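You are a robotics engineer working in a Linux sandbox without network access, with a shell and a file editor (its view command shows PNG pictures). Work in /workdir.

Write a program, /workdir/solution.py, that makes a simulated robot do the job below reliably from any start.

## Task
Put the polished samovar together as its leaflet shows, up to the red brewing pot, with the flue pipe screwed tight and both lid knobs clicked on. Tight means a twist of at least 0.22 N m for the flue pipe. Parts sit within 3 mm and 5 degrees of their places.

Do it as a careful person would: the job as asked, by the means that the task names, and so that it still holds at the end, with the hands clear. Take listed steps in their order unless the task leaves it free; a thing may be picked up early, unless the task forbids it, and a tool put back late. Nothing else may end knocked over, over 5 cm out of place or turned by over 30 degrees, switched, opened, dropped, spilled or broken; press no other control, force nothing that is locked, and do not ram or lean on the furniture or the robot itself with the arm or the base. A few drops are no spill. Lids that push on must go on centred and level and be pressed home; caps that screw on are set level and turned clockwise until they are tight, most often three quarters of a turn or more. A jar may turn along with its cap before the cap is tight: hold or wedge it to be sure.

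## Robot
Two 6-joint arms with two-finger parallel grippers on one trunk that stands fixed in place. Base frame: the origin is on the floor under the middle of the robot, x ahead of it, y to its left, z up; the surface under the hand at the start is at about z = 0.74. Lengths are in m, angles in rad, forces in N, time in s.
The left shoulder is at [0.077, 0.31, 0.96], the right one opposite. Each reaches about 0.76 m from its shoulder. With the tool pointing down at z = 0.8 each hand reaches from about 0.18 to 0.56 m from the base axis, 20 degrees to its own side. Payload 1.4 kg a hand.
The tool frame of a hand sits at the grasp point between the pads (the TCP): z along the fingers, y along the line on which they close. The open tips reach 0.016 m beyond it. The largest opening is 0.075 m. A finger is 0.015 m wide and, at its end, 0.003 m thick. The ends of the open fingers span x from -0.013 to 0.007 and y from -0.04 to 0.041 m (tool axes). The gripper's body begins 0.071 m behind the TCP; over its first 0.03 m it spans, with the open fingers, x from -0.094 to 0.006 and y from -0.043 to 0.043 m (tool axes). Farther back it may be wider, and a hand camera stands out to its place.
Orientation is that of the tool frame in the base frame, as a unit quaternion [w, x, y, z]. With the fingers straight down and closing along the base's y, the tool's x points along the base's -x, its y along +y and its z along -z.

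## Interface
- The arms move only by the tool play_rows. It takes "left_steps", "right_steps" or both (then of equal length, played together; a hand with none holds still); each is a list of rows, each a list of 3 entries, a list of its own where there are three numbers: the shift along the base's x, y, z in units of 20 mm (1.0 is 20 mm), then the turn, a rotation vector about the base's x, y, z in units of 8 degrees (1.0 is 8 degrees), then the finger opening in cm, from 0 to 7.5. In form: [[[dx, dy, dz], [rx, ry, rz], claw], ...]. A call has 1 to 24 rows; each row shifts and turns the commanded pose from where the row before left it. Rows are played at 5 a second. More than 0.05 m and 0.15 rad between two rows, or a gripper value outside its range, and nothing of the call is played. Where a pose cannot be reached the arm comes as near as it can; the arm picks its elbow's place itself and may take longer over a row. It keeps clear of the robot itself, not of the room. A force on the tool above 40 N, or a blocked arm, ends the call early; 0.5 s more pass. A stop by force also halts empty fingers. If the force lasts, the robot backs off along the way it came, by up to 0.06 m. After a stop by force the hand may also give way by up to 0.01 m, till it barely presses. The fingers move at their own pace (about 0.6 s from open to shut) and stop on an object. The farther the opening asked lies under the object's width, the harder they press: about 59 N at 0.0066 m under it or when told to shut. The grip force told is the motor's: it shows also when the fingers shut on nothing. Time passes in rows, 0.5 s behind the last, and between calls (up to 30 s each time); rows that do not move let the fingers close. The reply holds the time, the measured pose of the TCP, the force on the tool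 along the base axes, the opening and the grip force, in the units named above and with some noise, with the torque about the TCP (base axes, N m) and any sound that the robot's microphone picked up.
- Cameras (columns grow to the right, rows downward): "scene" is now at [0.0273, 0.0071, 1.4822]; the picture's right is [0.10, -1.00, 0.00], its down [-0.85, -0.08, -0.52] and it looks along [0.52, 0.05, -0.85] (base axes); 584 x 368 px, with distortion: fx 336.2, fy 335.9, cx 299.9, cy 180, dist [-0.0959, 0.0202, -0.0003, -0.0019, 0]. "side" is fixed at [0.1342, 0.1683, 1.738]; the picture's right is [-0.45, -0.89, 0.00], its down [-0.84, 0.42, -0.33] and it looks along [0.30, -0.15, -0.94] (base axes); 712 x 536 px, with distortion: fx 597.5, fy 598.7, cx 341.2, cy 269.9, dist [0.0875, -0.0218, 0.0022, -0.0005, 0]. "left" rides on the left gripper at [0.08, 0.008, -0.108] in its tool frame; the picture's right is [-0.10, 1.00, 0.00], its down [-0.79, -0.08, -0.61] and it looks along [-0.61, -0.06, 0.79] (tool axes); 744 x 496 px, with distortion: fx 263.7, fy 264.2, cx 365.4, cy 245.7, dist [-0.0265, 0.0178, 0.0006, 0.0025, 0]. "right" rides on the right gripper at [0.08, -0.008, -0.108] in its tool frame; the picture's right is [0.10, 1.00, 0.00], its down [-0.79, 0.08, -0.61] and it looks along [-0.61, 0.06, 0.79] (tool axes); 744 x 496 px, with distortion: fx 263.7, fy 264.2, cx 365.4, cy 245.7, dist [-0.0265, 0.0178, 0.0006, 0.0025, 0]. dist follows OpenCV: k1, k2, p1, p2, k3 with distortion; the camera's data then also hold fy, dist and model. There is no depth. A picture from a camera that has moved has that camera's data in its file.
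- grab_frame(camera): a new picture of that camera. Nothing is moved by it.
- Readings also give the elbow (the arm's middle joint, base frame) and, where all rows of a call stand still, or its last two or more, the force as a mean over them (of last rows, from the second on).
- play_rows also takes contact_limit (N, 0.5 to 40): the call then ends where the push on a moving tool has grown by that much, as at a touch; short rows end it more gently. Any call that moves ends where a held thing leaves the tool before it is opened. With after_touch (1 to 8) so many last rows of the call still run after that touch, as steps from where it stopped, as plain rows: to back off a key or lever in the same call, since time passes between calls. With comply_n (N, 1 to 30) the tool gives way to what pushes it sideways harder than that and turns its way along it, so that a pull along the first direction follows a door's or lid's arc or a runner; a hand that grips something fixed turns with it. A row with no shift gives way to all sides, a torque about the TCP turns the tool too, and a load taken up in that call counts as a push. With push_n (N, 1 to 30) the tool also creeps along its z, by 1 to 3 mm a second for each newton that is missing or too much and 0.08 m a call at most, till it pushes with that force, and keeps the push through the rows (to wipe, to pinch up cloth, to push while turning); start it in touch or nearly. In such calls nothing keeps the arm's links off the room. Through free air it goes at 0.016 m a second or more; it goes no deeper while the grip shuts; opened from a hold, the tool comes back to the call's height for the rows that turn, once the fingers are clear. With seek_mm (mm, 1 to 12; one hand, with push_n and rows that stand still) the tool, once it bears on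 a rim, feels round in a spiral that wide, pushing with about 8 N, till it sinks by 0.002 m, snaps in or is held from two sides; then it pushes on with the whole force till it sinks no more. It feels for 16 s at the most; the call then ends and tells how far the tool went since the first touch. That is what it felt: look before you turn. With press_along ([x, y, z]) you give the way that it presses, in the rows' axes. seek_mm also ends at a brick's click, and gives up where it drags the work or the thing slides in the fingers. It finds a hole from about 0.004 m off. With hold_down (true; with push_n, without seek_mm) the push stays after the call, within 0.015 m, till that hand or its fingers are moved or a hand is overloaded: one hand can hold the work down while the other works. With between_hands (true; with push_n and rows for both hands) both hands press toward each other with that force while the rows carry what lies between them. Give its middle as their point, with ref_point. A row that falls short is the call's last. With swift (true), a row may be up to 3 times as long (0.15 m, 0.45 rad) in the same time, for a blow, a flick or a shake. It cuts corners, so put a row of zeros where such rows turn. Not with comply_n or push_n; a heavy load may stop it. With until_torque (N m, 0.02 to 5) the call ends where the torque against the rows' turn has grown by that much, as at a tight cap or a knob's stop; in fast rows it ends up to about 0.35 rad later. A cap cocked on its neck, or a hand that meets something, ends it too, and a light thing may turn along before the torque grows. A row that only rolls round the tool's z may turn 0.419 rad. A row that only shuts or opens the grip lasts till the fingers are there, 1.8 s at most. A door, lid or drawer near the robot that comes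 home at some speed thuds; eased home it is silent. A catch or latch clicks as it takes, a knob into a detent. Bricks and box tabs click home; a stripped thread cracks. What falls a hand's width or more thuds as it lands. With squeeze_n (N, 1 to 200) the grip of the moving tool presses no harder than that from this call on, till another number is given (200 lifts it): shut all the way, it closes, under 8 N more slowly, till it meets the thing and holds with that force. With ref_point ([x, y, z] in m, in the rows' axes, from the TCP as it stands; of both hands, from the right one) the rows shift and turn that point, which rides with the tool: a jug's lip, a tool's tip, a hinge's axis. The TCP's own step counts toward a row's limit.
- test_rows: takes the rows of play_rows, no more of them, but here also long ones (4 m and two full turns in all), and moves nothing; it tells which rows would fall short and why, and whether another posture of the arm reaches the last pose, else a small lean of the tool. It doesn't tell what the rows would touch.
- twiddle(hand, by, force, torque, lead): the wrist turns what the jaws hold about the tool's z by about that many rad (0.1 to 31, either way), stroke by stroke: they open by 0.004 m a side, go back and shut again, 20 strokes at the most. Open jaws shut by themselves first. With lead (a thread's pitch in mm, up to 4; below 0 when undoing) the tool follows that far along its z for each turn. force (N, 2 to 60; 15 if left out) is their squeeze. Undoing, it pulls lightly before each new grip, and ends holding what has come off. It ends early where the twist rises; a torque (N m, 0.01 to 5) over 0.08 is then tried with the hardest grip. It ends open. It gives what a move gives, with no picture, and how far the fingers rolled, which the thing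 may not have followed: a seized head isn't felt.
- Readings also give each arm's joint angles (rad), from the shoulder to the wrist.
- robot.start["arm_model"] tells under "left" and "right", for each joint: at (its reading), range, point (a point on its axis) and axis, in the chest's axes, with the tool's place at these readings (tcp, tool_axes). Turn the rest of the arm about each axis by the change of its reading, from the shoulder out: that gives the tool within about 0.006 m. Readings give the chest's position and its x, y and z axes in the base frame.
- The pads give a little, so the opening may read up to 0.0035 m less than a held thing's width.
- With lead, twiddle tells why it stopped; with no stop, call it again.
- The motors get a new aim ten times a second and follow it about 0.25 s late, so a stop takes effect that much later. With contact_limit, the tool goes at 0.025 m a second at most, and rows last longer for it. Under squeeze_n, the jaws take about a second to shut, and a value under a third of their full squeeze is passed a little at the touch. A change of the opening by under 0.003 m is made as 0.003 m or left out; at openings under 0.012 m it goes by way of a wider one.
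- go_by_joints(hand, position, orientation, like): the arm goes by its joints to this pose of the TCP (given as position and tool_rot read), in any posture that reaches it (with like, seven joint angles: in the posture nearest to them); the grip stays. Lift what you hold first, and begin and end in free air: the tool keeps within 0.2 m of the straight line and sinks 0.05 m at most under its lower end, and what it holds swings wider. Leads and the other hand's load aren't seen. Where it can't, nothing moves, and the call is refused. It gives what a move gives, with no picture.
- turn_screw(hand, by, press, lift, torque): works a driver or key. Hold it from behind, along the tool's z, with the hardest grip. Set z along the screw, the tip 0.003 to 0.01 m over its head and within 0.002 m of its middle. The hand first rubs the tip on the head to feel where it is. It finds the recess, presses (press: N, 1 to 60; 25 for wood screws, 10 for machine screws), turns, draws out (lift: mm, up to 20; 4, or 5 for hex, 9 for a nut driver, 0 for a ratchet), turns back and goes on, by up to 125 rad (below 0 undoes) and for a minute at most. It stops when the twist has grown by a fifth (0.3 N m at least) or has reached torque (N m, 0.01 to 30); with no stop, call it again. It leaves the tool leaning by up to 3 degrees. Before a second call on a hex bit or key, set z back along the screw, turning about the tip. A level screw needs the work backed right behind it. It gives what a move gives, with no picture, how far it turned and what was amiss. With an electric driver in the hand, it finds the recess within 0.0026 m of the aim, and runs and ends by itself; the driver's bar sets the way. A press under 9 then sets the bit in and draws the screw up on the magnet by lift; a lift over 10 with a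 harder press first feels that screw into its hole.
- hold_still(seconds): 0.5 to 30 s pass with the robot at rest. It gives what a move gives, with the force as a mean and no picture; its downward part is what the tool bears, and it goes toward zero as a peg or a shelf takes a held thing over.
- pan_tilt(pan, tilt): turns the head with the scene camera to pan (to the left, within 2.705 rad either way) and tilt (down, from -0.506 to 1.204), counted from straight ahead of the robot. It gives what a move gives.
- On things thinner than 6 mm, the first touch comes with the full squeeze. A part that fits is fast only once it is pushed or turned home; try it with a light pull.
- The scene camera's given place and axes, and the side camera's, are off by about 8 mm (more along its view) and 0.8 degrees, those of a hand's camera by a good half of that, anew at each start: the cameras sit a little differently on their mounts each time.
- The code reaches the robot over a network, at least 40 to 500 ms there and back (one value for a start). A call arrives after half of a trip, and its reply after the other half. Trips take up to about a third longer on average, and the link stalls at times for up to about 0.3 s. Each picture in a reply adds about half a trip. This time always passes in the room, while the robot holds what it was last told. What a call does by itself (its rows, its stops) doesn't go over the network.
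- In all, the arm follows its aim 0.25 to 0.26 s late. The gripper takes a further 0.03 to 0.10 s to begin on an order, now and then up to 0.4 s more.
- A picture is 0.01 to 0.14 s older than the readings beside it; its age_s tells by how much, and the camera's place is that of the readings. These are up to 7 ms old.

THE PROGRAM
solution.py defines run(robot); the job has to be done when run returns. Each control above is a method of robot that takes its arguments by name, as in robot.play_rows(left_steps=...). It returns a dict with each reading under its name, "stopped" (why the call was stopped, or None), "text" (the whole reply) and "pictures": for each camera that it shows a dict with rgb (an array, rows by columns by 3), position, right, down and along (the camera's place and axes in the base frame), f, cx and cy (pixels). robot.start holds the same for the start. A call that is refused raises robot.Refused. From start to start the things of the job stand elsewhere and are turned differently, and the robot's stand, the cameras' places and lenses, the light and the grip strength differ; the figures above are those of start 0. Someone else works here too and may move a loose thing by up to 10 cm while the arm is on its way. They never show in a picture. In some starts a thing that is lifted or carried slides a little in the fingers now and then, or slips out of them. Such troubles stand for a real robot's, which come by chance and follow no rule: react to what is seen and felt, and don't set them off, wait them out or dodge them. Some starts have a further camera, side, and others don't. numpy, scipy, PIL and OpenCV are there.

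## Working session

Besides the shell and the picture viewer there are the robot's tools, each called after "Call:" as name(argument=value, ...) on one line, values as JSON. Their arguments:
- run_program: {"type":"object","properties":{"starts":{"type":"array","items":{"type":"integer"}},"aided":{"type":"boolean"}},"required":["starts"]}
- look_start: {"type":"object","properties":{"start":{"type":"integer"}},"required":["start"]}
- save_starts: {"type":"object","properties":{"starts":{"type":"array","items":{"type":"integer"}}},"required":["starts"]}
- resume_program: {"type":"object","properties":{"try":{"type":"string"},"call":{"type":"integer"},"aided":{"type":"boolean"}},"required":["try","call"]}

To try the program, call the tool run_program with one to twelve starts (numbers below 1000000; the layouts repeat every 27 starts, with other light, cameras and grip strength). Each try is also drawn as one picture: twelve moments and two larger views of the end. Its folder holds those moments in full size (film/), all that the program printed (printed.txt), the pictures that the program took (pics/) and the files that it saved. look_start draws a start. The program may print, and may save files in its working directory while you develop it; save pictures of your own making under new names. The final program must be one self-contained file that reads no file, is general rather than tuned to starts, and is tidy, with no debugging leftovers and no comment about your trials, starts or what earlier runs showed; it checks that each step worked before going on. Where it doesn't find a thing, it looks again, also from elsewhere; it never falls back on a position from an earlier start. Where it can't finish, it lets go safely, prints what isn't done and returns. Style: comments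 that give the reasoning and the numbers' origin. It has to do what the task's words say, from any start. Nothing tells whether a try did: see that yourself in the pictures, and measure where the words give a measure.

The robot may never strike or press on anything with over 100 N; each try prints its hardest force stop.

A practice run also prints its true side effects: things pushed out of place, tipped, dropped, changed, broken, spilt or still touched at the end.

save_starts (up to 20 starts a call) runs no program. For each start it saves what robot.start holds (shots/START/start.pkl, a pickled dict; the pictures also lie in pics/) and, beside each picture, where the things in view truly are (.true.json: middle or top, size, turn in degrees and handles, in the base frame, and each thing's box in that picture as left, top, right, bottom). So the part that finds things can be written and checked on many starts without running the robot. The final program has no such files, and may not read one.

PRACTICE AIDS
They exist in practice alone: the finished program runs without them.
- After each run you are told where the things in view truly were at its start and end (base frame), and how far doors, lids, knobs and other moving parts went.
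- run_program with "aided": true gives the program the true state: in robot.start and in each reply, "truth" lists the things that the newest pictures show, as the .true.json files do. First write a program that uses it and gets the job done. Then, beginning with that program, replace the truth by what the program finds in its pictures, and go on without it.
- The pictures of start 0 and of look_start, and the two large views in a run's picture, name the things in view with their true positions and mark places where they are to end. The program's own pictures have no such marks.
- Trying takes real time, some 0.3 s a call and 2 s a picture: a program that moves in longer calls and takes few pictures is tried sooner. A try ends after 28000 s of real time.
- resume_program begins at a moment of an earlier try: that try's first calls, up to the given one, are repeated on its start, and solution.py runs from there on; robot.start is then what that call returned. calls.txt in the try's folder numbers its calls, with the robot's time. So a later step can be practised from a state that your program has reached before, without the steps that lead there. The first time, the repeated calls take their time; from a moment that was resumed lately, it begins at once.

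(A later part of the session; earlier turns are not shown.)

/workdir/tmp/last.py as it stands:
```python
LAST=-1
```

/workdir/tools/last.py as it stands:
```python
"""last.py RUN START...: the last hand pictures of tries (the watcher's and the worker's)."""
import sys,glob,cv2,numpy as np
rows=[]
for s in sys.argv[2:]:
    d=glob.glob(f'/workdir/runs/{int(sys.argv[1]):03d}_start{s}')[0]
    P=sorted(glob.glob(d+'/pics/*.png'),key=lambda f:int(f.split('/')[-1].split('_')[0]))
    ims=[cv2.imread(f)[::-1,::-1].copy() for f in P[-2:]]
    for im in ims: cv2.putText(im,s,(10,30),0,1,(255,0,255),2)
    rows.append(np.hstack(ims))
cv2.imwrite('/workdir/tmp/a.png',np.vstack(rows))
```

View /workdir/runs/056_start147/film.png

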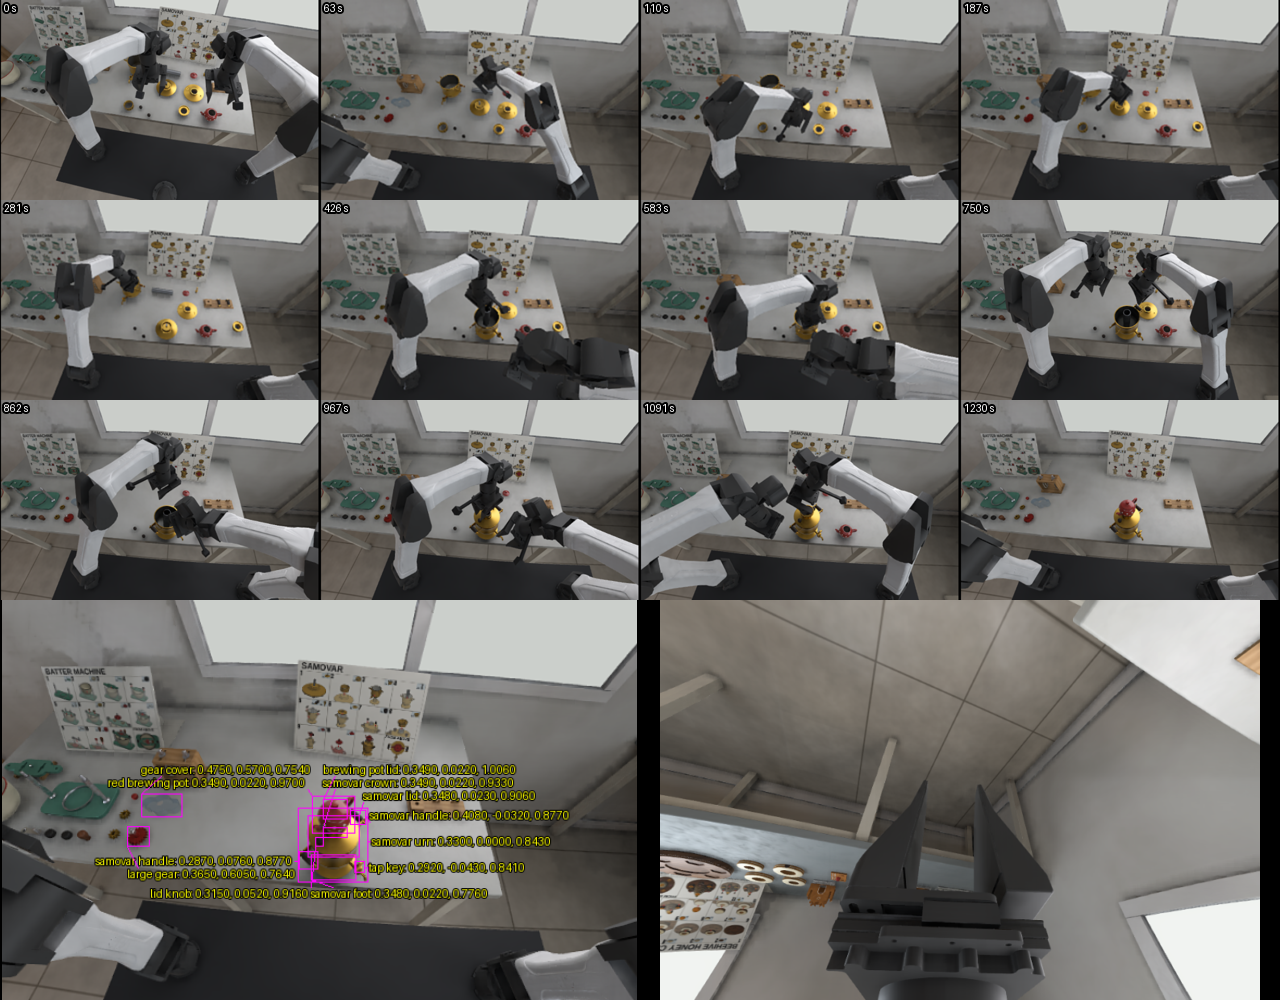

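```bash
cd /workdir && cmp solution.py tmp/solution056.py && echo same && python tools/last.py 56 147; tail -n 25 runs/056_start147/printed.txt; ls runs/056_start147 | head -20
```

```text
same
calls.txt
film
film.png
pics
printed.txt
solution.py
```

View /workdir/tmp/a.png

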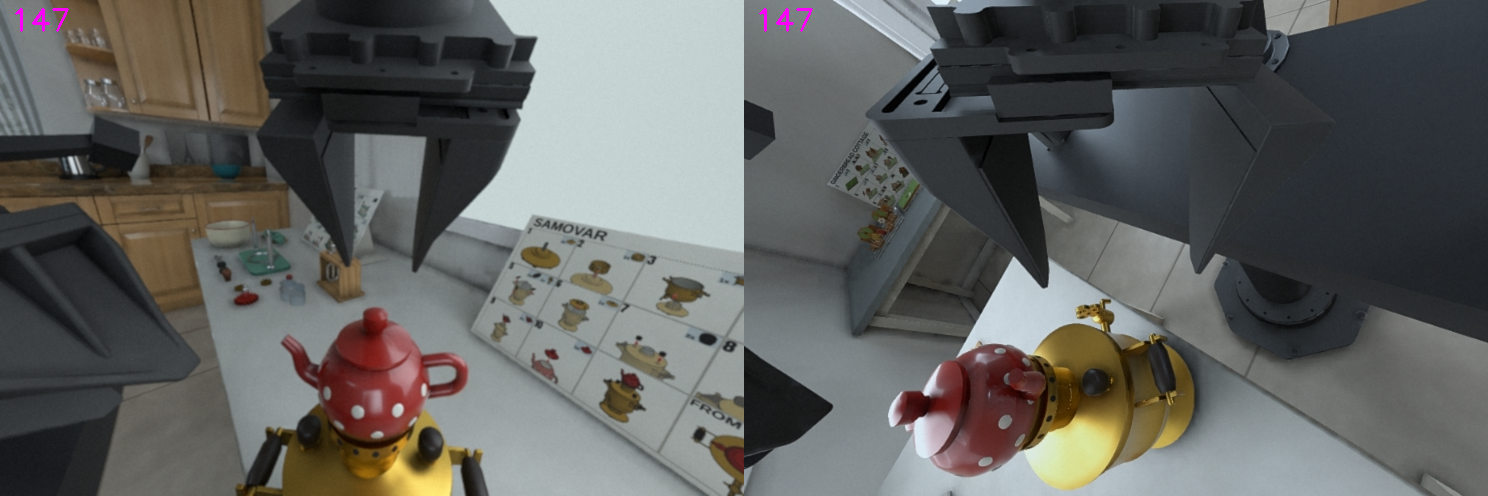

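```bash
cd /workdir && cat tools/last.py; ls runs/056_start147/pics | tail -n 30; ls runs/056_start147/film; tail -n 30 runs/056_start147/calls.txt | cut -c1-220
```

```text
"""last.py RUN START...: the last hand pictures of tries (the watcher's and the worker's)."""
import sys,glob,cv2,numpy as np
rows=[]
for s in sys.argv[2:]:
    d=glob.glob(f'/workdir/runs/{int(sys.argv[1]):03d}_start{s}')[0]
    P=sorted(glob.glob(d+'/pics/*.png'),key=lambda f:int(f.split('/')[-1].split('_')[0]))
    ims=[cv2.imread(f)[::-1,::-1].copy() for f in P[-2:]]
    for im in ims: cv2.putText(im,s,(10,30),0,1,(255,0,255),2)
    rows.append(np.hstack(ims))
cv2.imwrite('/workdir/tmp/a.png',np.vstack(rows))
761_right.json
761_right.png
763_left.json
763_left.png
764_right.json
764_right.png
772_left.json
772_left.png
773_right.json
773_right.png
774_scene.json
774_scene.png
777_right.json
777_right.png
781_right.json
781_right.png
789_right.json
789_right.png
793_right.json
793_right.png
794_left.json
794_left.png
798_right.json
798_right.png
799_left.json
799_left.png
807_right.json
807_right.png
808_left.json
808_left.png
00_0s.png
01_63s.png
02_110s.png
03_187s.png
04_281s.png
05_426s.png
06_583s.png
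07_750s.png
08_862s.png
09_967s.png
10_1091s.png
11_1230s.png
732 1172.7 s play_rows
733 1173.7 s play_rows
734 1174.9 s play_rows
735 1176.1 s play_rows
736 1177.5 s play_rows
737 1178.7 s play_rows
738 1181.2 s play_rows
739 1181.4 s grab_frame
740 1186.5 s play_rows
741 1192.5 s play_rows
742 1196.2 s play_rows
743 1196.5 s grab_frame
744 1196.9 s grab_frame
745 1199.0 s play_rows
746 1200.2 s play_rows
747 1201.6 s play_rows
748 1201.9 s grab_frame
749 1202.4 s grab_frame
750 1204.6 s play_rows
751 1206.2 s play_rows
752 1207.8 s play_rows
753 1209.5 s play_rows
754 1210.7 s play_rows
755 1211.8 s play_rows
756 1213.6 s play_rows
757 1213.9 s grab_frame
758 1214.4 s grab_frame
759 1220.9 s play_rows
760 1224.7 s play_rows
761 1230.2 s play_rows
```

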